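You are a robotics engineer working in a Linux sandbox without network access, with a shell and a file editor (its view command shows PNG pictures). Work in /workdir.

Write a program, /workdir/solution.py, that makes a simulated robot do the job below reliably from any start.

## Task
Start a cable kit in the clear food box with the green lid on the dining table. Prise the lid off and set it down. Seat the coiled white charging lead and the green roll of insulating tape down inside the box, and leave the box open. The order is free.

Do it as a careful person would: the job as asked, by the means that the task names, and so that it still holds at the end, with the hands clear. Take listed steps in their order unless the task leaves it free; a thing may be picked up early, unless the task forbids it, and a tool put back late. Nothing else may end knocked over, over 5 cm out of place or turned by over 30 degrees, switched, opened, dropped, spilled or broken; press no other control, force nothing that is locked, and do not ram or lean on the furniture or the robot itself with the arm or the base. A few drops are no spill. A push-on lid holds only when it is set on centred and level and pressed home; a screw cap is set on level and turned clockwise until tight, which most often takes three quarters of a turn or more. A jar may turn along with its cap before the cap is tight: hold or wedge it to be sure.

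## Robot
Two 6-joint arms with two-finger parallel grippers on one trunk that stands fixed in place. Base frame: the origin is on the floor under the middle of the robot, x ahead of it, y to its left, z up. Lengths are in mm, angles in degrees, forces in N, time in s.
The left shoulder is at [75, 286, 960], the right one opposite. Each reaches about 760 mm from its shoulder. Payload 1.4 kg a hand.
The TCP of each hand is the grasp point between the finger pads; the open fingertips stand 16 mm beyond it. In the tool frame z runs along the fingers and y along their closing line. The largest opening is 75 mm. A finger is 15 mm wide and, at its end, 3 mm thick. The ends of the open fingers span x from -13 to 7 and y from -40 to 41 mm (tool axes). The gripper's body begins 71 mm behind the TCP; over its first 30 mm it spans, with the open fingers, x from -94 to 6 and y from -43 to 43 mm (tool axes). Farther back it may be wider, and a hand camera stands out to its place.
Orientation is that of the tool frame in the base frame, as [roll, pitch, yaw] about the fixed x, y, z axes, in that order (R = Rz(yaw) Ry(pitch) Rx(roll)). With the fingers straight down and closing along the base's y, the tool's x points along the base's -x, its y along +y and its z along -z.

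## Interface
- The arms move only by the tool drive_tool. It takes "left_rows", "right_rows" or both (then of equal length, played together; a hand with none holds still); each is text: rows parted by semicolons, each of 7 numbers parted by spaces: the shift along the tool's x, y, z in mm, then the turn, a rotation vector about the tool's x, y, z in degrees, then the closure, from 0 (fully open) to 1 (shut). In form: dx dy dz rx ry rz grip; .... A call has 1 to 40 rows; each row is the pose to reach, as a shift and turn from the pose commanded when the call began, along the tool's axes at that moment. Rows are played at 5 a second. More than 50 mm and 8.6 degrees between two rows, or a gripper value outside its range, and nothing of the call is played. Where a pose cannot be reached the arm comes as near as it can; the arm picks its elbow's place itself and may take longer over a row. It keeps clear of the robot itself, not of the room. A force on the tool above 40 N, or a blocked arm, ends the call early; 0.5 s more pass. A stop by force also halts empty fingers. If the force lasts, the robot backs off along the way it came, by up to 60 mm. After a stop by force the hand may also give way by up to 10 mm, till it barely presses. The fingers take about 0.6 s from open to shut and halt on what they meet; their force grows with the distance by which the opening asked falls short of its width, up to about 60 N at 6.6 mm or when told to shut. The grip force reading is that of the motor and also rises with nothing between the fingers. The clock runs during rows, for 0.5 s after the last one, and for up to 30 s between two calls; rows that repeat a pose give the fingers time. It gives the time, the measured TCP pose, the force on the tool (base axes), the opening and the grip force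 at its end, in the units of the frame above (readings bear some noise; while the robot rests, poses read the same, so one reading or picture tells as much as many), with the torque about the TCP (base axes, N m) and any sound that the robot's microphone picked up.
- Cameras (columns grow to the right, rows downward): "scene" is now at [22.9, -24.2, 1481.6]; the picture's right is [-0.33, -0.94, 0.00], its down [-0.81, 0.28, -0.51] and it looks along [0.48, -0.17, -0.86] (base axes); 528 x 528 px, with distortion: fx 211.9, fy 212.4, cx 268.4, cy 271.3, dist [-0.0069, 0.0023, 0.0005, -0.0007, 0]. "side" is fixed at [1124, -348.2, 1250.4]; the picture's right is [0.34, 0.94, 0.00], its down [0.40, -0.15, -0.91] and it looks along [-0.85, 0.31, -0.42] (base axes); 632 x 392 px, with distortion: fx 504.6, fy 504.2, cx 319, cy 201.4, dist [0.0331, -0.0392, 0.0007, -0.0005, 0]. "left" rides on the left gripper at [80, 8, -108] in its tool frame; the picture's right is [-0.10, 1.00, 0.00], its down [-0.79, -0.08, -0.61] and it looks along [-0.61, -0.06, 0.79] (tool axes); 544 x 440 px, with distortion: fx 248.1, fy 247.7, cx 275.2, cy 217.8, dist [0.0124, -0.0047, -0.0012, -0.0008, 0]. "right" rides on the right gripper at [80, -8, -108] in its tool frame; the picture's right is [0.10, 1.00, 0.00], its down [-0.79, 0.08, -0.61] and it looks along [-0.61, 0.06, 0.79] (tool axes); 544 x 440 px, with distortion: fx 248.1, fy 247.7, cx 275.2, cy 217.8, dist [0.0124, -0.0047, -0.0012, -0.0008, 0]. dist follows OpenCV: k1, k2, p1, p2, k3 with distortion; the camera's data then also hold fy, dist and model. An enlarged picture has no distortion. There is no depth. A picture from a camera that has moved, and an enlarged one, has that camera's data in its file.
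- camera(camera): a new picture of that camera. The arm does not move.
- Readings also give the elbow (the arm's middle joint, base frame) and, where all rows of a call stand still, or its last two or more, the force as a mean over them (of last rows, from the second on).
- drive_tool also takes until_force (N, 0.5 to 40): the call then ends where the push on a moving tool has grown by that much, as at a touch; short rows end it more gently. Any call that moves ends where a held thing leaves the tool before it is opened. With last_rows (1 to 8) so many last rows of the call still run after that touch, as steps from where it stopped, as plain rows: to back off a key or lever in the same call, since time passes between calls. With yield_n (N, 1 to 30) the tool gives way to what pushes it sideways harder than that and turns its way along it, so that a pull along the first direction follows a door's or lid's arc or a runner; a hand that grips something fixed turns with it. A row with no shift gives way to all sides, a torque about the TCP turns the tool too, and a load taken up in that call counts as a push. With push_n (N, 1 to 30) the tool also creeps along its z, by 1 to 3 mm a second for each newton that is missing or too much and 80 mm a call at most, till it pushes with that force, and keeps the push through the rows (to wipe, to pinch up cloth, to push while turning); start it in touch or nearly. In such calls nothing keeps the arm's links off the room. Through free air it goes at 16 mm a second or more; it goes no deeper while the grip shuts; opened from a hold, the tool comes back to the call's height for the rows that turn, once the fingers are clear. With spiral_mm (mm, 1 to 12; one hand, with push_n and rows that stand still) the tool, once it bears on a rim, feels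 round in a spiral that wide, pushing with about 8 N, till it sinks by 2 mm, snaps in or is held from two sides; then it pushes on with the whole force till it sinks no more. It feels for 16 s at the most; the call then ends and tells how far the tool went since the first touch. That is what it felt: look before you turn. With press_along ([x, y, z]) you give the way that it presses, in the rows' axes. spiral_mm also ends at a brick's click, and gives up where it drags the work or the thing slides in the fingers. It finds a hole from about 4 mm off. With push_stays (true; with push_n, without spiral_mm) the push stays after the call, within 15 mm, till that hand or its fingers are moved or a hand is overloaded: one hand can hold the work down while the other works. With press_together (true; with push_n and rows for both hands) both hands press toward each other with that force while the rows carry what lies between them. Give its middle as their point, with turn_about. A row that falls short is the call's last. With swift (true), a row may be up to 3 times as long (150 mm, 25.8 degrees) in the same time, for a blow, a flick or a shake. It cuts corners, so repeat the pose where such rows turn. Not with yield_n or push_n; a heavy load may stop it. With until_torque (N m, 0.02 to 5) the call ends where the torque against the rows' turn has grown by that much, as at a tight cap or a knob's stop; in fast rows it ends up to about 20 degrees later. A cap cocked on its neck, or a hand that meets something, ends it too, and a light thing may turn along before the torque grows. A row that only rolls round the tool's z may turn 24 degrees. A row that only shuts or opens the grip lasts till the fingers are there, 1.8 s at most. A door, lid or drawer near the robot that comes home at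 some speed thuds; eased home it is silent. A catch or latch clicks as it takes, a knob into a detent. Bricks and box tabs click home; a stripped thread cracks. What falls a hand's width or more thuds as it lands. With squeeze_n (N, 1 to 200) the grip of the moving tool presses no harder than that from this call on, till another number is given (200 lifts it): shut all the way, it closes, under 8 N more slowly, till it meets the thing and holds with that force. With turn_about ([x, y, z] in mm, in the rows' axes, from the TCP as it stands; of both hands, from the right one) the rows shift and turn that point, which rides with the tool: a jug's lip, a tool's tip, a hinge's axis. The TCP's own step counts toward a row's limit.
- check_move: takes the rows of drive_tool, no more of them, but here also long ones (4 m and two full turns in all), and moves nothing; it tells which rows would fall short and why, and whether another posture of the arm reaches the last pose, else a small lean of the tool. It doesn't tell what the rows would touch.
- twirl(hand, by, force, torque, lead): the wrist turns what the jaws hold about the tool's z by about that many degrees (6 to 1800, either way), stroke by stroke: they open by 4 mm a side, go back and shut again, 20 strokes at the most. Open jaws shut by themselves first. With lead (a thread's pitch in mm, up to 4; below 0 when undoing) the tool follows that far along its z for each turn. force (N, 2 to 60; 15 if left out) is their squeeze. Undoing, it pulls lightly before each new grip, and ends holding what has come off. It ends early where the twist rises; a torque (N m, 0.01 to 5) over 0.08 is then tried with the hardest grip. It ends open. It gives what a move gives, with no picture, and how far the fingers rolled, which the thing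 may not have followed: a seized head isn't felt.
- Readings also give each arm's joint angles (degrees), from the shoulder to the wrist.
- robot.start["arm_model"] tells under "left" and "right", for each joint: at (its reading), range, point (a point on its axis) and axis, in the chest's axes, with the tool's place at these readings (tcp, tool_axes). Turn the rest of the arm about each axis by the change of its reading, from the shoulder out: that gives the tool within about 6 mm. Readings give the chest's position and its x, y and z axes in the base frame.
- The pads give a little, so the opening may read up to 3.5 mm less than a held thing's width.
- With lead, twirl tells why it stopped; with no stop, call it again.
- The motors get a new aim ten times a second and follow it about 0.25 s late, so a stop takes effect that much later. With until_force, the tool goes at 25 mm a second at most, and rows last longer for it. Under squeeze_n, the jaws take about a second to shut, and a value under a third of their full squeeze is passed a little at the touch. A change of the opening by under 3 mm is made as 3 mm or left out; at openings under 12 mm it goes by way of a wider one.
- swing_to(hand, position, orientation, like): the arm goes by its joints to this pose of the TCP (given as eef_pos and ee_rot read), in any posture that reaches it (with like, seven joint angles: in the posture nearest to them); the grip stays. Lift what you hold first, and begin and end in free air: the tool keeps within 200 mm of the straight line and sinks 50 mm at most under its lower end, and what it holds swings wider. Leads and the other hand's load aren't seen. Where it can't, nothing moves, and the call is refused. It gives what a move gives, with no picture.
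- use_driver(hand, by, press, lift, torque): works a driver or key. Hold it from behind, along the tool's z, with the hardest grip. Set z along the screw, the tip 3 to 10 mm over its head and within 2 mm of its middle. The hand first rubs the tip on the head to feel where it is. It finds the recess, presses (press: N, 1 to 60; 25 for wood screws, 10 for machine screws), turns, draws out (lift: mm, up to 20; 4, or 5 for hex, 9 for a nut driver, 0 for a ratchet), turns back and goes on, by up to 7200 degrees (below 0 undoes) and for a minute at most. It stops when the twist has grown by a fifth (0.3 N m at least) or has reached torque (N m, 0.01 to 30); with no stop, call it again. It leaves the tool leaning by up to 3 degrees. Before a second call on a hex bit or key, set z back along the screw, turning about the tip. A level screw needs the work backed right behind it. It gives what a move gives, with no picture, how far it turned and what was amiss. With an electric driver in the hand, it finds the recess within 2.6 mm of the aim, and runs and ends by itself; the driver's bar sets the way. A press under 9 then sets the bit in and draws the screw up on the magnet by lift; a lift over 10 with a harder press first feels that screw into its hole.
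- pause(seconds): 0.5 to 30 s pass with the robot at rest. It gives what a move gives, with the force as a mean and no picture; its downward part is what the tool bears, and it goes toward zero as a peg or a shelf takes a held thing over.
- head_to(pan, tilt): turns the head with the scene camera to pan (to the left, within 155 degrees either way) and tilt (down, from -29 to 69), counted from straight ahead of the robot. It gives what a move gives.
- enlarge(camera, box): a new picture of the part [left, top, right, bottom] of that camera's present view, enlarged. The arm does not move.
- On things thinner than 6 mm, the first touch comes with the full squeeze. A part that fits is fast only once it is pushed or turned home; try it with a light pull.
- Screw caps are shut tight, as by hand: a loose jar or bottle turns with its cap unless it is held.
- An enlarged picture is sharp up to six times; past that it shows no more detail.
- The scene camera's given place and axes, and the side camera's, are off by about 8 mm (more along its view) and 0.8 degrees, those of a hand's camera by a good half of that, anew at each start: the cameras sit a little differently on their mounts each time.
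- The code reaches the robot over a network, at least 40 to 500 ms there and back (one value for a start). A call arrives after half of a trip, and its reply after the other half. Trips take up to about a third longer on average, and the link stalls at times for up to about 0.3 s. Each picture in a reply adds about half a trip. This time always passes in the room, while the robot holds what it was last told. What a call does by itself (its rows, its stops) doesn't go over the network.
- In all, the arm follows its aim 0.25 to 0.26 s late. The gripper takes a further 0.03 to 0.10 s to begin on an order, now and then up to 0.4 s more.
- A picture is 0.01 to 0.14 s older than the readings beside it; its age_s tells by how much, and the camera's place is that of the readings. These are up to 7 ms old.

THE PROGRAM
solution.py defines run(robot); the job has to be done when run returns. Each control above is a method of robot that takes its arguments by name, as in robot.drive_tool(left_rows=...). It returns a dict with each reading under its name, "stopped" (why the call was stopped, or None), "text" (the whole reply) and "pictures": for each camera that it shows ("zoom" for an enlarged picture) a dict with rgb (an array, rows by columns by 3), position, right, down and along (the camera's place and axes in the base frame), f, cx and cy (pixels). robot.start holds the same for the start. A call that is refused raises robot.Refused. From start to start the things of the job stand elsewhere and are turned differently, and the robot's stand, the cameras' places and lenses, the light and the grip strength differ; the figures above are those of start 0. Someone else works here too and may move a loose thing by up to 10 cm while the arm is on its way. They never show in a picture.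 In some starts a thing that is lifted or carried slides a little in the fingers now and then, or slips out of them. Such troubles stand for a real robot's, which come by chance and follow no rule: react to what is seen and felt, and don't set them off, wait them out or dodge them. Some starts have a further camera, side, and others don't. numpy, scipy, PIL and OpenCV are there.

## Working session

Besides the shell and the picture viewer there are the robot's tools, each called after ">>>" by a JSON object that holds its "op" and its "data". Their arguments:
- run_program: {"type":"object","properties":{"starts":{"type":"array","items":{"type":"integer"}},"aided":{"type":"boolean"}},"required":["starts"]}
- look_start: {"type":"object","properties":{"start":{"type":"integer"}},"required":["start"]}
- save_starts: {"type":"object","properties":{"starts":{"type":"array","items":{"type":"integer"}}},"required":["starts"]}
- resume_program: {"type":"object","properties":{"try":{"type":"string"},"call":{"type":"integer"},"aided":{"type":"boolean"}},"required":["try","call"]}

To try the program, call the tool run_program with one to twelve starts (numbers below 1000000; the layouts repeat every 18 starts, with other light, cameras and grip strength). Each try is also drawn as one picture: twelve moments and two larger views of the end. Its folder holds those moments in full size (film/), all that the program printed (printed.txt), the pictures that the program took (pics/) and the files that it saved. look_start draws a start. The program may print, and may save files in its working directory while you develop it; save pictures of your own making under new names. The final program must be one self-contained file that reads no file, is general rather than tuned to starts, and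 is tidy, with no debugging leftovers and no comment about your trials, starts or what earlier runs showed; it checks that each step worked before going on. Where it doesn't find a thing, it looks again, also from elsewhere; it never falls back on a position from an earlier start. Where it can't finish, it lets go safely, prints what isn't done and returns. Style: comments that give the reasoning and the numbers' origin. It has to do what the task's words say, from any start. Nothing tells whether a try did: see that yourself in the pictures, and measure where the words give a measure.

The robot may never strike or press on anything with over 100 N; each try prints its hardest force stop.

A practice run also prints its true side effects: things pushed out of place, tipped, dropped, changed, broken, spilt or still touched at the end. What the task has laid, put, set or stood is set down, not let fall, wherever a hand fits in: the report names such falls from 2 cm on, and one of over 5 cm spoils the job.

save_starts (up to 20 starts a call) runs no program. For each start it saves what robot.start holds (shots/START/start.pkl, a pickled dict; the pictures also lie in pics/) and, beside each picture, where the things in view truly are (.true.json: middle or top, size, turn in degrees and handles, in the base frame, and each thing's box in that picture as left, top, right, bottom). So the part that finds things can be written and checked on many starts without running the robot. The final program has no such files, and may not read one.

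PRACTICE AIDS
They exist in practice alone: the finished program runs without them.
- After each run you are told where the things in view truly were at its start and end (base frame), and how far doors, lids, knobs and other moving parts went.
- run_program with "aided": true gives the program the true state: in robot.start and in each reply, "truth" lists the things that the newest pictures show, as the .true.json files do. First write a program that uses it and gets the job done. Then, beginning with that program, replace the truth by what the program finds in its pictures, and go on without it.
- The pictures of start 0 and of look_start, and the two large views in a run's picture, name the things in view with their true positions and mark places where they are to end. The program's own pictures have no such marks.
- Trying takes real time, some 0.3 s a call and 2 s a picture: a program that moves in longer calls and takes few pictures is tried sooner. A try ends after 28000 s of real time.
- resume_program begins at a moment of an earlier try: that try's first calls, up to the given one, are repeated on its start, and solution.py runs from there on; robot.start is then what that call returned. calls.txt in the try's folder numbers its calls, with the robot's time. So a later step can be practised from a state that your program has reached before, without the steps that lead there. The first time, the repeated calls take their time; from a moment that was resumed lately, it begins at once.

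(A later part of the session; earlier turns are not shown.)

```bash
cd /workdir/src; cat 10_geometry.py 20_arm.py
```

```text
"""Opens the food box, lays its lid on the table and seats the coiled lead and the tape in the box.

Lengths are in mm, angles in degrees, forces in N. A pose is a pair (position, matrix of axes).
"""
import collections
import itertools

import cv2
import numpy as np
from scipy import ndimage
from scipy.optimize import least_squares
from scipy.spatial import ConvexHull, KDTree
from scipy.spatial.transform import Rotation

UP = np.array([0.0, 0.0, 1.0])
WIDEST = 75.0  # the largest opening of a hand


class Trouble(Exception):
    """A step cannot be finished."""


class Stuck(Trouble):
    """The lid does not leave the box."""


class NoSeat(Trouble):
    """An item finds too little room in the box."""


# ---------------------------------------------------------------- geometry

def turn(vector):
    """The matrix of a rotation vector."""
    return cv2.Rodrigues(np.radians(np.asarray(vector, float)))[0]


def turn_of(matrix):
    """The rotation vector of a matrix."""
    return np.degrees(Rotation.from_matrix(matrix).as_rotvec())


def length(vector):
    return float(np.linalg.norm(vector))


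def unit(vector):
    return np.asarray(vector, float) / length(vector)


def level(heading):
    """The level unit vector of a heading."""
    return turn(UP * heading)[:, 0]


def heading_of(vector):
    return float(np.degrees(np.arctan2(vector[1], vector[0])))


def wrapped(angle, period=360):
    return (angle + period / 2) % period - period / 2


def aim(heading, pitch, roll=0):
    """Tool axes with the fingers along a heading and pitched down; unrolled, they close level."""
    return turn(UP * heading) @ turn([0, 90 + pitch, 0]) @ turn(UP * roll)


def placed(pose, points):
    """Points given in the frame of a pose, in the frame that the pose is given in."""
    return pose[0] + np.asarray(points, float) @ pose[1].T


def within(pose, points):
    """The inverse of placed."""
    return (np.asarray(points, float) - pose[0]) @ pose[1]


def chain(outer, inner):
    return placed(outer, inner[0]), outer[1] @ inner[1]


def lying(x, y, z, yaw):
    """The pose of a thing that lies level."""
    return np.array([x, y, z], float), turn(UP * yaw)


def yaw_of(pose):
    return heading_of(pose[1][:, 0])


def tilt_of(pose):
    return float(np.degrees(np.arccos(np.clip(pose[1][2, 2], -1, 1))))


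def ring(a, b, z, power=2.0, count=72):
    """Points of the level curve |x/a|^power + |y/b|^power = 1."""
    angles = np.arange(count) * 2 * np.pi / count
    c, s = np.cos(angles), np.sin(angles)
    radius = (abs(c) ** power + abs(s) ** power) ** (-1 / power)
    return np.c_[a * radius * c, b * radius * s, np.full(count, float(z))]


# The things' shapes, measured in pictures. The lid's frame is at the middle of its top, x along it.
LID_A, LID_B, LID_THICK, SQUARENESS = 92.1, 67.6, 9.0, 4.9
LID_TOP = ring(LID_A - 1, LID_B - 1, 0, SQUARENESS)
LID = np.r_[LID_TOP, ring(LID_A, LID_B, -1, SQUARENESS), ring(LID_A, LID_B, -8.5, SQUARENESS)]
SHUT_HEIGHT = 73.0  # the top of the shut box over the table
USUAL_TABLE = 760.0  # a dining table's height: a first guess, which the calibration refines


# ---------------------------------------------------------------- arms

# The joints' springs in N m per radian, from how far the tool yields to a known push.
JOINT_SPRING = np.array([80, 80, 80, 10, 10, 10.0])
JOINT_MARGIN = 3.0  # targets keep this far from the joints' ends, which leaves room for corrections
LEAST_BEND = 28.0  # of the elbow: a straighter arm swings about, and its force reading runs wild
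STICKING = 12.0  # friction holds a stretched arm up to this far off its command; that is under 2 N
MM_PER_DEGREE = 0.5  # where a pose is not fully in reach, the tool's turn gives way before its place


class Arm:
    """One arm. Its joints truly stand at their readings plus `offset`, which calibration finds."""

    def __init__(self, start, side):
        model = start["arm_model"][side]
        chest = np.array(start["chest position"], float), np.array(start["chest axes"], float).T
        self.side, self.sign = side, 1 if side == "left" else -1
        self.real = [i for i, axis in enumerate(model["axis"]) if length(axis) > 0.5]
        self.zero = np.array(model["at"], float)[self.real]
        self.low, self.high = np.array(model["range"], float)[self.real].T
        self.usable = self.low + JOINT_MARGIN, self.high - JOINT_MARGIN
        self.usable[0][2] = LEAST_BEND
        self.points = placed(chest, model["point"])[self.real]
        self.axes = np.array([unit(chest[1] @ model["axis"][i]) for i in self.real])
        self.tool = placed(chest, model["tcp"]), chest[1] @ Rotation.from_matrix(
            np.array(model["tool_axes"], float).T).as_matrix()
        self.offset = np.zeros(6)
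        self.mount = np.zeros(3)  # the hand camera's true place less its given one, in tool axes
        self.read(start)
        self.command, self.gap_command = self.q.copy(), self.gap

    def read(self, reply):
        side = self.side
        self.reading = (np.array(reply[side + "_eef_pos"], float),
                        Rotation.from_euler("xyz", reply[side + "_ee_rot"], degrees=True).as_matrix())
        self.gap = reply[side + "_finger_gap"]
        # The pose is given more finely than the angles, so the angles are taken from it.
        angles = np.array(reply[side + "_joint angles"], float)[self.real]
        self.q = self.solve(self.reading, angles, np.zeros(6), self.low - 5, self.high + 5)[0]

    def forward(self, q):
        """The tool's pose at these angles, and its shift and turn per radian of each joint."""
        R, shift, points, axes = np.eye(3), np.zeros(3), [], []
        for point, axis, angle in zip(self.points, self.axes, q - self.zero):
            points.append(R @ point + shift)
            axes.append(R @ axis)
            step = turn(axis * angle)
            shift, R = shift + R @ (point - step @ point), R @ step
        pose = chain((shift, R), self.tool)
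        return pose, np.r_[np.cross(axes, pose[0] - np.array(points)).T, np.transpose(axes)]

    def solve(self, pose, q, offset, low, high):
        """Damped Newton steps to the angles that come nearest to a pose; gives them and the miss."""
        q = np.clip(q, low, high)
        for _ in range(40):
            (p, R), J = self.forward(q + offset)
            error = np.r_[pose[0] - p, turn_of(pose[1] @ R.T) * MM_PER_DEGREE]
            J = np.r_[np.radians(J[:3]), J[3:] * MM_PER_DEGREE]
            free = np.ones(6)
            for _ in range(2):  # the second pass leaves out the joints that press on their ends
                A = J * free
                step = np.linalg.solve(A.T @ A + 0.01 * np.eye(6), A.T @ error)
                free = free * ~(((q <= low) & (step < 0)) | ((q >= high) & (step > 0)))
            if abs(step).max() < 0.005:
                break
            q = np.clip(q + step * min(1, 20 / abs(step).max()), low, high)
        return q, length(error)

    def nearest(self, pose, near):
        """The usable readings at which the tool truly comes nearest to a pose, and the miss."""
        low, high = self.usable
        q, miss = self.solve(pose, near, self.offset, low, high)
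        # With the wrist also bent aside and rolled, the fourth joint stalls before its end.
        most = high[3] - abs(q[4] - 90) * np.sin(np.radians(q[5])) ** 2 / 5
        if q[3] > most:
            return self.solve(pose, q, self.offset, low, np.r_[high[:3], most, high[4:]])
        return q, miss

    def angles(self, pose, near=None):
        return self.nearest(pose, self.q if near is None else near)[0]

    def reaches(self, pose):
        return self.nearest(pose, self.zero)[1] < 0.5

    def pose_at(self, q):
        return self.forward(q + self.offset)[0]

    @property
    def pose(self):
        return self.pose_at(self.q)

    def line(self, pose, speed, start):
        """Angles along the straight way from the angles `start` to a pose, one set for each row."""
        p, R = self.pose_at(start)
        shift, spin = pose[0] - p, turn_of(pose[1] @ R.T)
        count = int(max(length(shift) / speed, length(spin) / min(7, speed / 3))) + 1
        path = [start]
        for part in np.arange(1, count + 1) / count:
            path.append(self.angles((p + shift * part, turn(spin * part) @ R), path[-1]))
        return path

    def pressing(self, pose, force, point):
        """The command at which the springs hold the tool at a pose while its point pushes so."""
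        q = self.angles(pose)
        (_, R), J = self.forward(q + self.offset)
        torque = (J[:3].T @ force + J[3:].T @ np.cross(R @ point, force)) / 1000
        return q + np.degrees(torque / JOINT_SPRING)

    def row(self, q, origin):
        p, R = self.forward(q)[0]
        return np.r_[within(origin, p), turn_of(origin[1].T @ R)]

    def rows(self, path):
        """The rows of drive_tool for angles along a way."""
        origin = self.forward(self.command)[0]
        grip = float(np.clip(1 - self.gap_command / WIDEST, 0, 1))
        return "; ".join(" ".join(f"{v:.3f}" for v in [*self.row(q, origin), grip]) for q in path)

    def row_sized(self, a, b):
        """Whether the step between two sets of angles is within a row's 50 mm and 8.6 degrees."""
        step = self.row(b, self.forward(a)[0])
        return length(step[:3]) < 47 and length(step[3:]) < 8.2


def resampled(path, count):
    """That many evenly spread steps along a way, without its beginning."""
    path = np.array(path)
    at = np.arange(1, count + 1) * (len(path) - 1) / count
    return np.array([np.interp(at, np.arange(len(path)), column) for column in path.T]).T


class Body:
    """Both arms and the cameras, in the terms of the calibrated room."""

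    def __init__(self, robot):
        self.robot = robot
        self.left, self.right = self.arms = [Arm(robot.start, side) for side in ("left", "right")]
        self.head_error = np.zeros(6)  # the scene camera's true shift and turn from its given pose
        self.table = USUAL_TABLE
        self.sounds = ""

    def other(self, arm):
        return self.right if arm is self.left else self.left

    def call(self, name, **arguments):
        reply = getattr(self.robot, name)(**arguments)
        self.sounds += str(reply.get("heard") or "")
        if "left_eef_pos" in reply:
            for arm in self.arms:
                arm.read(reply)
        return reply

    def play(self, paths, hold=0, **options):
        """Drives arms along ways of angles, together. False if the robot stopped by itself."""
        paths = {arm: np.clip(path, arm.low + 0.5, arm.high - 0.5) for arm, path in paths.items()}
        count = max(len(path) for path in paths.values()) - 1
        while True:
            steps = {arm: resampled(path, count) for arm, path in paths.items()}
            if all(arm.row_sized(a, b) for arm, path in steps.items()
                   for a, b in zip([paths[arm][0], *path], path)):
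                break
            count += 1 + count // 4
        steps = {arm: np.r_[path, np.repeat(path[-1:], hold, 0)] for arm, path in steps.items()}
        for first in range(0, count + hold, 40):
            part = {arm: path[first:first + 40] for arm, path in steps.items()}
            reply = self.call("drive_tool", **options,
                              **{arm.side + "_rows": arm.rows(path) for arm, path in part.items()})
            for arm, path in part.items():
                arm.command = arm.q.copy() if reply["stopped"] else path[-1]
            if reply["stopped"]:
                return False
        return True

    def drive(self, paths, hold):
        if not self.play(paths, hold):
            raise Trouble("an arm met something on its way")

    def go(self, targets, speed=30, exact=False):
        """Moves tools straight to poses, `speed` mm a row. Friction leaves a tool some millimetres
        short; with `exact`, what is missing is added to the command, twice at the most."""
        paths = {arm: arm.line(pose, speed, arm.command) for arm, pose in targets.items()}
        self.drive(paths, hold=3 if speed >= 15 else 1)  # a soft arm needs time to come to rest
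        goals = {arm: arm.command.copy() for arm in targets}
        for _ in range(2 if exact else 0):
            off = {arm: q for arm, q in goals.items() if length(arm.pose_at(q)[0] - arm.pose[0]) > 1.5}
            if off:
                self.ease({arm: arm.command + q - arm.q for arm, q in off.items()})

    def ease(self, commands, rows=2):
        """Moves the commands to other angles, joint by joint."""
        self.drive({arm: np.linspace(arm.command, q, rows + 1) for arm, q in commands.items()}, hold=1)

    def creep(self, arm, pose, speed=5):
        """A short, straight move into possible contact. Gives how far the tool ends above the pose.
        What is missing is added in steps, till the command leads by more than friction explains."""
        lead, goal = np.clip(arm.command - arm.q, -0.7, 0.7), arm.angles(pose)
        self.drive({arm: [arm.command, *(arm.line(pose, speed, arm.q)[1:] + lead)]}, hold=1)
        for step in range(5):
            miss = arm.pose_at(goal)[0] - arm.pose[0]
            near = length(miss) < 2 or (step > 0 and miss[2] > -4 and length(miss[:2]) < 3)
            if near or length(arm.pose_at(arm.command)[0] - arm.pose[0]) > 2 * STICKING:
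                break
            self.ease({arm: arm.command + (goal - arm.q) * min(0.8, 8 / length(miss))})
        return arm.pose[0][2] - pose[0][2]

    def shift(self, arm, by):
        """Creeps by that much from where a tool is."""
        self.creep(arm, (arm.pose[0] + by, arm.pose[1]), 7)

    def rise(self, arm, height, speed=15):
        """Takes a tool straight up, till it is that high over the table."""
        self.go({arm: (np.r_[arm.pose[0][:2], self.table + height], arm.pose[1])}, speed)

    def grip(self, gaps, squeeze=200):
        """Sets the fingers' openings with the arms at rest."""
        for arm, gap in gaps.items():
            arm.gap_command = gap
        self.play({arm: [arm.command] * 2 for arm in gaps}, hold=2, squeeze_n=squeeze)

    def look(self, arm=None, box=None):
        """A new view from a hand's camera or, with no arm, the head's; with a box, enlarged."""
        name = arm.side if arm else "scene"
        if box is None:
            picture = self.call("camera", camera=name)["pictures"][name]
        else:
            picture = self.call("enlarge", camera=name, box=[int(v) for v in box])["pictures"]["zoom"]
        return View(self, picture, arm)

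    def look_closely(self, view, point, radius):
        """An enlarged view of that much around a point, from the camera that took a whole view."""
        height, width = view.rgb.shape[:2]
        # An enlargement is sharp up to six times.
        part = np.clip(2 * radius * view.focal / length(point - view.pose[0]) / height, 1 / 6, 1)
        half = np.array([width, height]) * part / 2
        middle = np.clip(view.pixels(point), half, [width, height] - half)
        return self.look(view.arm, [*(middle - half), *(middle + half)])
```

```bash
cd /workdir/src; cat 30_vision.py 35_things.py 40_calibration.py
```

```text
# ---------------------------------------------------------------- pictures

FINE = 248.0  # a hand camera's focal length: misfits are counted in its pixels


class View:
    """A picture with its camera's place, which follows later changes of the calibration."""

    def __init__(self, body, picture, arm):
        self.body, self.arm, self.rgb, self.focal = body, arm, picture["rgb"], picture["f"]
        self.matrix = np.array([[picture["f"], 0, picture["cx"]],
                                [0, picture.get("fy", picture["f"]), picture["cy"]], [0, 0, 1.0]])
        self.distortion = np.array(picture.get("dist", [0] * 5), float)
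        axes = np.array([picture["right"], picture["down"], picture["along"]], float).T
        self.given = np.array(picture["position"], float), Rotation.from_matrix(axes).as_matrix()
        if arm:
            self.q = arm.q.copy()
            self.on_tool = within(arm.reading, self.given[0]), arm.reading[1].T @ self.given[1]

    @property
    def pose(self):
        if self.arm:
            return chain(self.arm.pose_at(self.q), (self.on_tool[0] + self.arm.mount, self.on_tool[1]))
        return chain(self.given, (self.body.head_error[:3], turn(self.body.head_error[3:])))

    def pixels(self, points):
        """Where points of the room show. Those beside or behind the camera land outside the picture."""
        local = within(self.pose, points)
        flat = np.clip(local[..., :2] / np.maximum(local[..., 2:], 1e-3), -2.5, 2.5).reshape(-1, 2)
        x, y = flat.T
        k1, k2, p1, p2, k3 = self.distortion[:5]
        r2 = np.minimum(x * x + y * y, 3.0)
        radial = 1 + r2 * (k1 + r2 * (k2 + r2 * k3))
        bent = np.c_[x * radial + 2 * p1 * x * y + p2 * (r2 + 2 * x * x),
                     y * radial + 2 * p2 * x * y + p1 * (r2 + 2 * y * y), np.ones_like(x)]
        return (bent @ self.matrix.T)[:, :2].reshape(local.shape[:-1] + (2,))

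    def slopes(self, pixels):
        """The rays of pixels, as x / z and y / z in the camera's axes."""
        pixels = np.asarray(pixels, np.float64).reshape(-1, 1, 2)
        return cv2.undistortPoints(pixels, self.matrix, self.distortion).reshape(-1, 2)

    def shows(self, points, border=3):
        pixels = self.pixels(points)
        return ((pixels >= border) & (pixels < np.array(self.rgb.shape[1::-1]) - border)).all(-1)

    def scale(self, point):
        """The pixels per mm at a point."""
        return self.focal / max(within(self.pose, point)[2], 50)

    def plan(self, picture, middle, reach, grain):
        """A picture of this view laid on the level plane through a point: its values, the points
        they belong to, and which of them are in view."""
        steps = np.arange(-reach, reach + grain / 2, grain)
        points = middle + np.stack([*np.meshgrid(steps, steps), np.zeros((len(steps),) * 2)], -1)
        values = cv2.remap(picture, self.pixels(points).astype(np.float32), None, cv2.INTER_LINEAR)
        return values, points, self.shows(points, 1)


def blobs(mask, least):
    """The connected parts of a mask with at least that many pixels, the largest first."""
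    count, labels, stats, _ = cv2.connectedComponentsWithStats(mask.astype(np.uint8))
    order = 1 + np.argsort(-stats[1:, cv2.CC_STAT_AREA])
    return [labels == i for i in order if stats[i, cv2.CC_STAT_AREA] >= least]


def disc(radius):
    return cv2.getStructuringElement(cv2.MORPH_ELLIPSE, (2 * round(radius) + 1,) * 2)


def greenness(rgb):
    """How far green outweighs both other colours. The 25 keeps the grain of dark parts from counting."""
    smooth = cv2.GaussianBlur(rgb.astype(np.float32), (0, 0), 0.7)
    return (smooth[..., 1] - np.maximum(smooth[..., 0], smooth[..., 2])) / (smooth[..., 1] + 25)


def paleness(rgb):
    """High for white, middling for the milky box, and low for wood, green and the dark hands."""
    smooth = cv2.GaussianBlur(rgb.astype(np.float32), (0, 0), 0.7)
    return smooth.min(2) / (smooth.max(2) + 100)


def strandedness(rgb, scale):
    """High where white strands and gaps take turns within a centimetre, and low on anything smooth.
    Unlike whiteness, this tells the lead from the milky box and from the gloss on the table."""
    smooth = cv2.GaussianBlur(rgb.astype(np.float32), (0, 0), 0.5)
    white, probe = smooth.min(2), disc(max(2, 5 * scale))
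    high, low, brightest = (cv2.morphologyEx(picture, way, probe) for picture, way in (
        (white, cv2.MORPH_CLOSE), (white, cv2.MORPH_OPEN), (smooth.max(2), cv2.MORPH_CLOSE)))
    return np.minimum((high - low) / (high + 100) * (high / (brightest + 1)) ** 2, 0.25)


def green(rgb):
    return cv2.morphologyEx((greenness(rgb) > 0.07).astype(np.uint8), cv2.MORPH_OPEN, np.ones((3, 3)))


def border_points(rgb, mask):
    """Points of a blob's outer border, set to a fraction of a pixel where the colour is half way.
    Stretches along something black are left out: there a finger hides the true border."""
    contours, _ = cv2.findContours(mask.astype(np.uint8), cv2.RETR_EXTERNAL, cv2.CHAIN_APPROX_NONE)
    points = max(contours, key=len)[:, 0].astype(float)
    smooth = ndimage.gaussian_filter1d(points, 2.5, axis=0, mode="wrap")
    along = np.roll(smooth, -1, 0) - np.roll(smooth, 1, 0)
    outward = along[:, ::-1] * [-1, 1] / (np.linalg.norm(along, axis=1, keepdims=True) + 1e-9)
    keep = ((points > 5) & (points < np.array(mask.shape[::-1]) - 6)).all(1)
    keep &= np.arange(len(points)) % max(2, len(points) // 200) == 0
    points, outward = points[keep], outward[keep]
    if not len(points):
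        return points
    steps = np.arange(-3.5, 4.6, 0.5)
    across = (points[:, None] + steps[:, None] * outward[:, None]).astype(np.float32)
    colours = cv2.remap(rgb.astype(np.float32), across, None, cv2.INTER_LINEAR)
    inner, outer = colours[:, :3].mean(1, keepdims=True), colours[:, -3:].mean(1, keepdims=True)
    change = outer - inner
    outside = np.clip(((colours - inner) * change).sum(-1) / ((change ** 2).sum(-1) + 1e-6), 0, 1)
    points = points + (steps[-1] + 0.25 - outside.sum(1, keepdims=True) * 0.5) * outward
    return points[outer[:, 0].max(1) > 75]


def outline_misfit(camera, points, slopes):
    """How far rays pass outside the outline of a convex thing, in pixels of a hand camera."""
    local = within(camera, points)
    local = local[local[:, 2] > 8]
    if len(local) < 20:
        return np.full(len(slopes), FINE)
    sides = ConvexHull(local[:, :2] / local[:, 2:], qhull_options="QJ").equations
    return (slopes @ sides[:, :2].T + sides[:, 2]).max(1) * FINE


def green_border(view, points):
    """The rays to the border of the green that lies nearest to where a thing is expected."""
    expected = np.zeros(view.rgb.shape[:2], np.uint8)
    cv2.fillConvexPoly(expected, cv2.convexHull(view.pixels(points).astype(np.int32)), 1)
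    away = ndimage.distance_transform_edt(1 - expected)
    parts = blobs(green(view.rgb), max(40, expected.sum() / 30))[:5]
    far = [np.median(away[part]) for part in parts]
    border = [border_points(view.rgb, part) for part, d in zip(parts, far) if d < min(far) + 10]
    border = np.concatenate(border) if border else []
    return view.slopes(border) if len(border) >= 20 else None


def robust_fit(misfit, spread, scales=(8, 3, 1, 0.4), x=np.zeros(6)):
    """The changes that make most misfits small, each change being expected within its spread.
    The misfits that count are narrowed down step by step, so that stray points drop out."""
    def residuals(x, scale):
        d = misfit(x)  # neighbours share their errors, so all together count as ten points
        return np.r_[np.sign(d) * scale * np.sqrt(np.log1p((d / scale) ** 2) * 10 / len(d)), x / spread]
    for scale in scales:
        x = least_squares(residuals, x, args=(scale * 2,), x_scale=spread, max_nfev=20).x
    return x


def fit_lid(view, guess, spread, pivot=None):
    """Fits the lid to its outline, beginning at a guess; `spread` tells how far that may be off in
    shift and in turn about a pivot. Gives the pose and the rays on its outline, or None."""
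    slopes = green_border(view, placed(guess, LID))
    if slopes is None:
        return None
    camera, pivot = view.pose, guess[0] if pivot is None else pivot

    def moved(x):
        spin = turn(x[3:])
        return pivot + spin @ (guess[0] - pivot) + x[:3], spin @ guess[1]

    def whole(x):
        return outline_misfit(camera, placed(moved(x), LID), slopes)

    def skirt(x):  # a window's glare can wash the colour out of the top
        return np.maximum(whole(x), -outline_misfit(camera, placed(moved(x), LID_TOP), slopes))

    near = max(0.4, min(1.2, 1.5 * FINE / view.focal))
    fits = [(misfit, robust_fit(misfit, np.array(spread, float))) for misfit in (whole, skirt)]
    shares = [np.mean(abs(misfit(x)) < near) for misfit, x in fits]
    x = fits[int(shares[1] > shares[0] + 0.02)][1]
    rays = slopes[abs(whole(x)) < near]
    return (moved(x), rays) if max(shares) >= 0.4 and len(rays) >= 20 else None


def lid_in_plan(view, middle, reach, height):
    """A rough pose of the lid, if a green patch of its size lies at that height near a point."""
    grain = 3.0
    colours, points, _ = view.plan(view.rgb, np.r_[middle[:2], height - 4], reach, grain)
    # A disc wider than the tape's wall fits into the lid alone, which parts the two where they meet.
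    broad = cv2.morphologyEx(green(colours), cv2.MORPH_OPEN, disc(22 / grain))
    for part in blobs(broad, 0.5 * 4 * LID_A * LID_B / grain ** 2):
        (x, y), (a, b), angle = cv2.minAreaRect(points[part][:, :2].astype(np.float32))
        if a < b:
            a, b, angle = b, a, angle + 90
        if abs(a - 2 * LID_A) < 30 and abs(b - 2 * LID_B) < 30:
            return lying(x, y, height, wrapped(angle, 180))
    return None


# ---------------------------------------------------------------- the things

class Kind:
    """A thing whose outline from above is the curve |x/a|^power + |y/b|^power = 1. Its frame is at
    the middle of its top. `shape` are points on its hull, `cue` tells it from the table, and `hole`
    is the part of its half sizes that shows the ground."""

    def __init__(self, name, a, b, height, power, cue, shape, hole=0.0):
        self.name, self.a, self.b, self.height, self.power = name, a, b, height, power
        self.cue, self.shape, self.hole = cue, np.concatenate(shape), hole

    def likeness(self, view, point):
        """How much each pixel of a view looks like the thing, if that lies near a point."""
        return self.cue(view.rgb, view.scale(point)) if self.cue is strandedness else self.cue(view.rgb)

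    def outside(self, local):
        """About how far points in the thing's frame lie outside its outline, seen from above."""
        x, y = abs(local[..., 0]) + 1e-6, abs(local[..., 1]) + 1e-6
        size = ((x / self.a) ** self.power + (y / self.b) ** self.power) ** (1 / self.power)
        slope = np.hypot((x / self.a / size) ** (self.power - 1) / self.a,
                         (y / self.b / size) ** (self.power - 1) / self.b)
        return (size - 1) / slope

    def room(self, pose, points):
        """How near a set of points, or each of several, comes to the thing."""
        local = within(pose, points)
        return np.maximum(self.outside(local), local[..., 2]).min(-1)


LID_KIND = Kind("lid", LID_A, LID_B, LID_THICK, SQUARENESS, greenness, [LID])
BOX = Kind("box", 88.0, 65.0, 69.0, SQUARENESS, paleness,
           [ring(88, 65, 0, SQUARENESS), ring(82, 59, -64, SQUARENESS), ring(79, 56, -69, SQUARENESS)])
TAPE = Kind("tape", 31.0, 31.0, 19.0, 2.0, greenness, [ring(31, 31, 0), ring(31, 31, -19)], 0.35)
COIL = Kind("lead", 47.0, 34.0, 22.0, 2.0, strandedness, [ring(47, 34, -2), ring(47, 34, -20)], 0.4)


def spot(view, kind, middle, reach, yaws=range(0, 180, 15)):
    """Rough poses of a thing whose top lies near a point, with their contrast, the likeliest first.
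    Its outline is laid on the picture everywhere and compared with what is just outside, sector by
    sector. Two sectors of eight may be hidden; a patch of sun or a long edge fails in more."""
    camera, plane = view.pose[0], middle - UP * kind.height / 2
    grain, band = (4.0, 12) if kind is BOX else (np.clip(length(plane - camera) / view.focal, 2, 3), 8)
    picture, points, shown = view.plan(kind.likeness(view, plane), plane, reach + 1.6 * kind.a, grain)
    picture[~shown] = np.median(picture[shown]) if shown.any() else 0
    half = int((kind.a + band + kind.height) / grain)
    rows, columns = np.mgrid[-half:half + 1, -half:half + 1]
    sectors = (np.arctan2(rows, columns) / np.pi * 4).round().astype(int) % 8

    def mean_over(mask):
        return cv2.filter2D(picture.astype(np.float32), -1, (mask / max(mask.sum(), 1)).astype(np.float32))

    yaws = [0] if kind.a == kind.b else list(yaws)
    scores = []
    for yaw in yaws:
        sight = placed(lying(*middle, yaw), kind.shape) - camera
        shadow = camera + sight * (plane - camera)[2] / sight[:, 2:] - plane
        inside = np.zeros(sectors.shape, np.uint8)
        cv2.fillConvexPoly(inside, cv2.convexHull((shadow[:, :2] / grain + half).round().astype(np.int32)), 1)
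        depth = (ndimage.distance_transform_edt(inside) - ndimage.distance_transform_edt(1 - inside)) * grain
        hole = mean_over(depth > depth.max() - kind.hole * kind.b) if kind.hole else -np.inf
        contrasts = [mean_over((sectors == i) & (depth > 0) & (depth <= band))
                     - np.maximum(mean_over((sectors == i) & (depth < 0) & (depth >= -band)), hole)
                     for i in range(8)]
        scores.append(np.sort(contrasts, 0)[2:5].mean(0))
    best = np.where(abs(points - plane).max(2) <= reach, np.max(scores, 0), -1)
    peaks = np.argwhere((best == ndimage.maximum_filter(best, int(kind.b / grain))) & (best > 0.015))
    found = [(best[i, j], lying(*points[i, j, :2], middle[2], yaws[np.argmax(np.array(scores)[:, i, j])]))
             for i, j in sorted(peaks, key=lambda peak: -best[tuple(peak)])[:4]]
    return found


def edges_near(view, picture, points, reach):
    """Looks across the outline of points for the outermost place where a picture's value falls steeply.
    Gives the rays to these places, and at how many places the outline is in view."""
    corners = cv2.convexHull(view.pixels(points).astype(np.float32))[:, 0].astype(float)
    corners = np.r_[corners, corners[:1]]
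    run = np.r_[0, np.cumsum(np.linalg.norm(np.diff(corners, axis=0), axis=1))]
    outline = np.stack([np.interp(np.arange(120) * run[-1] / 120, run, c) for c in corners.T], 1)
    along = np.roll(outline, -1, 0) - np.roll(outline, 1, 0)
    outward = along[:, ::-1] * [1, -1] / (np.linalg.norm(along, axis=1, keepdims=True) + 1e-9)
    scale = view.scale(points.mean(0))
    steps = np.arange(-reach * scale - 3, reach * scale + 3, 0.25)
    across = outline[:, None] + steps[:, None] * outward[:, None]
    seen = ((across >= 0) & (across < np.array(picture.shape[::-1]) - 1)).all((1, 2))
    values = cv2.remap(picture, across.astype(np.float32), None, cv2.INTER_LINEAR)
    fall = -ndimage.gaussian_filter1d(values, 4, axis=1, order=1, mode="nearest")
    steep = (fall == ndimage.maximum_filter1d(fall, 9, axis=1)) & (fall > 0.5 * fall.max(1, keepdims=True))
    steep &= fall > 0.0015  # per quarter pixel; the wood's own figure stays below this
    last = len(steps) - 1 - np.argmax(steep[:, ::-1], 1)
    edges = across[np.arange(len(across)), last][seen & steep.any(1)]
    return (view.slopes(edges) if len(edges) else edges), seen.sum()


def fit_edges(view, kind, guess, spread, reach=10):
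    """Fits a thing to its edges, beginning at a guess; `spread` tells how far that may be off in
    shift and turn. Gives the pose and the part of its outline that agrees."""
    camera, picture, share = view.pose, kind.likeness(view, guess[0]), 0.0
    scale = FINE / length(guess[0] - camera[0])  # of misfits, per mm

    def moved(x):
        return guess[0] + x[:3], turn(x[3:]) @ guess[1]

    def misfit(x):
        return outline_misfit(camera, placed(moved(x), kind.shape), slopes) / scale

    x = np.zeros(6)
    for width in (reach, 5):
        slopes, seen = edges_near(view, picture, placed(moved(x), kind.shape), width)
        if len(slopes) < 25:
            return guess, 0.0
        x = robust_fit(misfit, np.array(spread, float), (width / 3, 0.8), x)
        share = (abs(misfit(x)) < 2.2).sum() / max(seen, 70)
    return moved(x), share


def locate(view, kind, middle, reach, yaws=range(0, 180, 15)):
    """The level poses at which a thing shows near a point, the likeliest first, each with the part
    of its outline that agrees."""
    # Only a near view can judge a small thing's height; from afar, the known height is surer.
    near = length(middle - view.pose[0]) < 280
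    spread = [8, 8, 4, 1.5, 1.5, 10] if near else [8, 8, 0.5, 0.3, 0.3, 10]
    for contrast, rough in spot(view, kind, middle, reach, yaws)[:3]:
        pose, share = fit_edges(view, kind, rough, spread)
        # In the milky box a thing still gives 0.09 and 0.5. Glare halves the contrast, not the share.
        if share > 0.45 and contrast > (0.03 if share > 0.7 else 0.06):
            yield lying(*pose[0], yaw_of(pose)), share


def shows_green(view, tape):
    """Whether the tape's wall is green at this pose; anything white is also greener than wood."""
    points = placed(tape, ring(25, 25, 0))
    columns, rows = view.pixels(points[view.shows(points)]).astype(int).T
    return green(view.rgb)[rows, columns].sum() > len(points) / 5


# ---------------------------------------------------------------- calibration

# The corner of a fingertip that its camera sees as the finger's apex, with the hand wide open.
APEX = np.array([4.0, 39.0, 16.0])
FINGER_BOX = [170, 120, 380, 290]  # the part of a hand's picture that holds both tips
# The looks at the lid: how far beside its middle they aim, and their heading, slope, distance and
# roll. They span the postures of the job, and keep the two hands 7 cm apart.
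STANCES = ((35, 65, 28, 380, 0), (35, 55, 25, 290, 50), (35, 88, 38, 250, 0), (35, 55, 42, 340, 20),
           (60, 35, 45, 370, -15), (100, 8, 42, 280, 0))
WORK_MIDDLE = np.array([550.0, 0.0, 0.0])  # the middle of what both arms reach on a table


def finger_apexes(wide, shut, expected):
    """The pixels of the fingertips, from what changes between a wide and a shut hand."""
    a, b = (np.log(cv2.GaussianBlur(view.rgb.astype(np.float32), (0, 0), 1) + 20) for view in (wide, shut))
    # The exposure changes too: it is read off the background above the tips, where not burnt out.
    background = np.maximum(a, b).max(2) < np.log(250)
    background[len(background) * 2 // 3:] = False
    exposure = np.median((a - b)[background], axis=0) if background.any() else 0
    changed = (np.linalg.norm(a - b - exposure, axis=2) > 0.45).astype(np.uint8)
    changed = cv2.morphologyEx(changed, cv2.MORPH_OPEN, np.ones((3, 3)))
    zoom, apexes = wide.focal / FINE, []
    for u, v in expected:
        left, top = int(max(u - 28 * zoom, 0)), int(max(v - 30 * zoom, 0))
        parts = blobs(changed[top:int(v + 30 * zoom), left:int(u + 28 * zoom)], 30)
        if not parts:
            return None
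        rows, columns = np.nonzero(parts[0])
        apexes.append([left + columns[rows < rows.min() + 2 * zoom].mean(), top + rows.min()])
    return np.array(apexes)


def calibrate_mounts(body, arms):
    """Finds where each hand's camera truly sits from how it sees its own fingertips.
    Gives the arms for which the tips did not show clearly."""
    body.grip({arm: WIDEST for arm in arms})
    wide = {arm: body.look(arm, FINGER_BOX) for arm in arms}
    body.grip({arm: 0 for arm in arms})
    unsure = []
    for arm in arms:
        shut = body.look(arm, FINGER_BOX)
        tips = placed(arm.pose, APEX * [[1, -1, 1], [1, 0, 1], [1, 1, 1]])
        arm.mount = np.zeros(3)
        found = finger_apexes(wide[arm], shut, shut.pixels(tips))
        if found is not None:
            fit = least_squares(lambda d: (shut.pixels(tips - arm.pose[1] @ d) - found).ravel(), np.zeros(3))
            # The stated error is about 5 mm, and a good fit misses by a pixel of the whole picture.
            if length(fit.x) < 22 and abs(fit.fun).max() < 1.5 * shut.focal / FINE:
                arm.mount = fit.x
                continue
        unsure.append(arm)
    body.grip({arm: WIDEST for arm in arms})
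    return unsure


def viewing(arm, point, heading, slope, distance, roll=0):
    """The pose that shows a point to a hand's camera from that direction and distance, in the open
    part of the picture: 17 degrees from the tool's z, between the picture's edge and the fingers."""
    sight = aim(heading, slope, roll)
    axes = sight @ turn([0, 17, 0])
    return point - distance * sight[:, 2] - axes @ [80, 8 * arm.sign, -108], axes


def stand_back(body, arms=None):
    """Takes hands up and out to the sides, where they hide none of the table from the head."""
    arms = arms or body.arms
    height = body.table + 230
    low = {arm: (np.r_[arm.pose[0][:2], height - 60], arm.pose[1]) for arm in arms
           if arm.pose[0][2] < height - 80}
    if low:
        body.go(low)
    body.go({arm: (np.array([340, 410 * arm.sign, height]), aim(-30 * arm.sign, 55)) for arm in arms}, 40)


def find_lid(body, whole, heights):
    """The level lid as the head sees it, its top at one of these heights: pose, rays and view."""
    rough = lid_in_plan(whole, WORK_MIDDLE, 520, np.mean(heights))
    if rough is None:
        return None
    view = body.look_closely(whole, rough[0], 130)
    # The distance is free in the fit, as the camera's place is least sure along its view.
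    fit = fit_lid(view, rough, [30, 30, 30, 0.5, 0.5, 10])
    if fit is None:
        return None
    camera, (middle, _), rays = view.pose[0], *fit
    height = min(heights, key=lambda height: abs(height - middle[2]))
    middle = camera + (middle - camera) * (height - camera[2]) / (middle - camera)[2]
    return lying(*middle, yaw_of(fit[0])), rays, view


def adjust(body, lid, sightings):
    """Finds the joints' offsets, the head camera's error and the lid's true place together, so that
    all sightings of the level lid agree. Gives the lid and the worst sighting's misfit."""
    def apply(x):
        body.left.offset, body.right.offset, body.head_error = x[:6], x[6:12], x[12:18]
        return lying(*(lid[0] + x[18:21]), yaw_of(lid) + x[21])

    def misfits(x):
        points = placed(apply(x), LID)
        return [outline_misfit(view.pose, points, rays[::3]) for view, rays in sightings]

    # The stated errors: some degrees at the wrists, 8 mm and 0.8 degrees for the head's camera.
    spread = np.array([1.5, 1.5, 1.5, 3, 3, 3] * 2 + [8, 8, 20] + [0.8] * 3 + [25, 25, 4, 3])
    # The joints' play moves whole outlines by a pixel or two, so each counts as a few points only.
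    weights = [(0.5 if view.arm else 4.0) * np.sqrt(30 / len(rays)) for view, rays in sightings]
    fit = least_squares(lambda x: np.concatenate([w * d for w, d in zip(weights, misfits(x))] + [x / spread]),
                        np.zeros(22), x_scale=spread, max_nfev=25)
    worst = max(np.sqrt(np.mean(d ** 2)) for d in misfits(fit.x))
    return apply(fit.x), worst


def calibrate(body):
    """Each hand looks at the shut lid from several sides. Gives the lid's pose."""
    unsure = calibrate_mounts(body, body.arms)
    stand_back(body)
    for pitch in (85, 35):  # other backgrounds for the fingertips; failing these, the given place does
        if unsure:
            body.go({arm: (arm.pose[0], aim(-30 * arm.sign, pitch)) for arm in unsure})
            unsure = calibrate_mounts(body, unsure)
            stand_back(body)
    for _ in range(3):
        seen = find_lid(body, body.look(), [body.table + SHUT_HEIGHT])
        if seen is None:
            raise Trouble("the green lid is nowhere to be seen")
        lid, rays, view = seen
        sightings = [(view, rays)]
        for aside, heading, slope, distance, roll in STANCES:
            body.go({arm: viewing(arm, lid[0] + [0, aside * arm.sign, 0], -heading * arm.sign, slope,
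                                  distance, -roll * arm.sign) for arm in body.arms}, 40)
            for arm in body.arms:
                view = body.look(arm)
                fit = fit_lid(view, lid, [15] * 3 + [5] * 3, arm.pose[0])
                if fit:
                    sightings.append((view, fit[1]))
        lid, worst = adjust(body, lid, sightings)
        stand_back(body)
        # Outlines that cannot be made to agree mean that the box was moved in between.
        if worst < 4 and all(sum(view.arm is arm for view, _ in sightings) >= 4 for arm in body.arms):
            body.table = lid[0][2] - SHUT_HEIGHT
            return lid
        body.left.offset = body.right.offset = body.head_error = np.zeros(6)
    raise Trouble("the hands' cameras do not agree on where the lid is")
```

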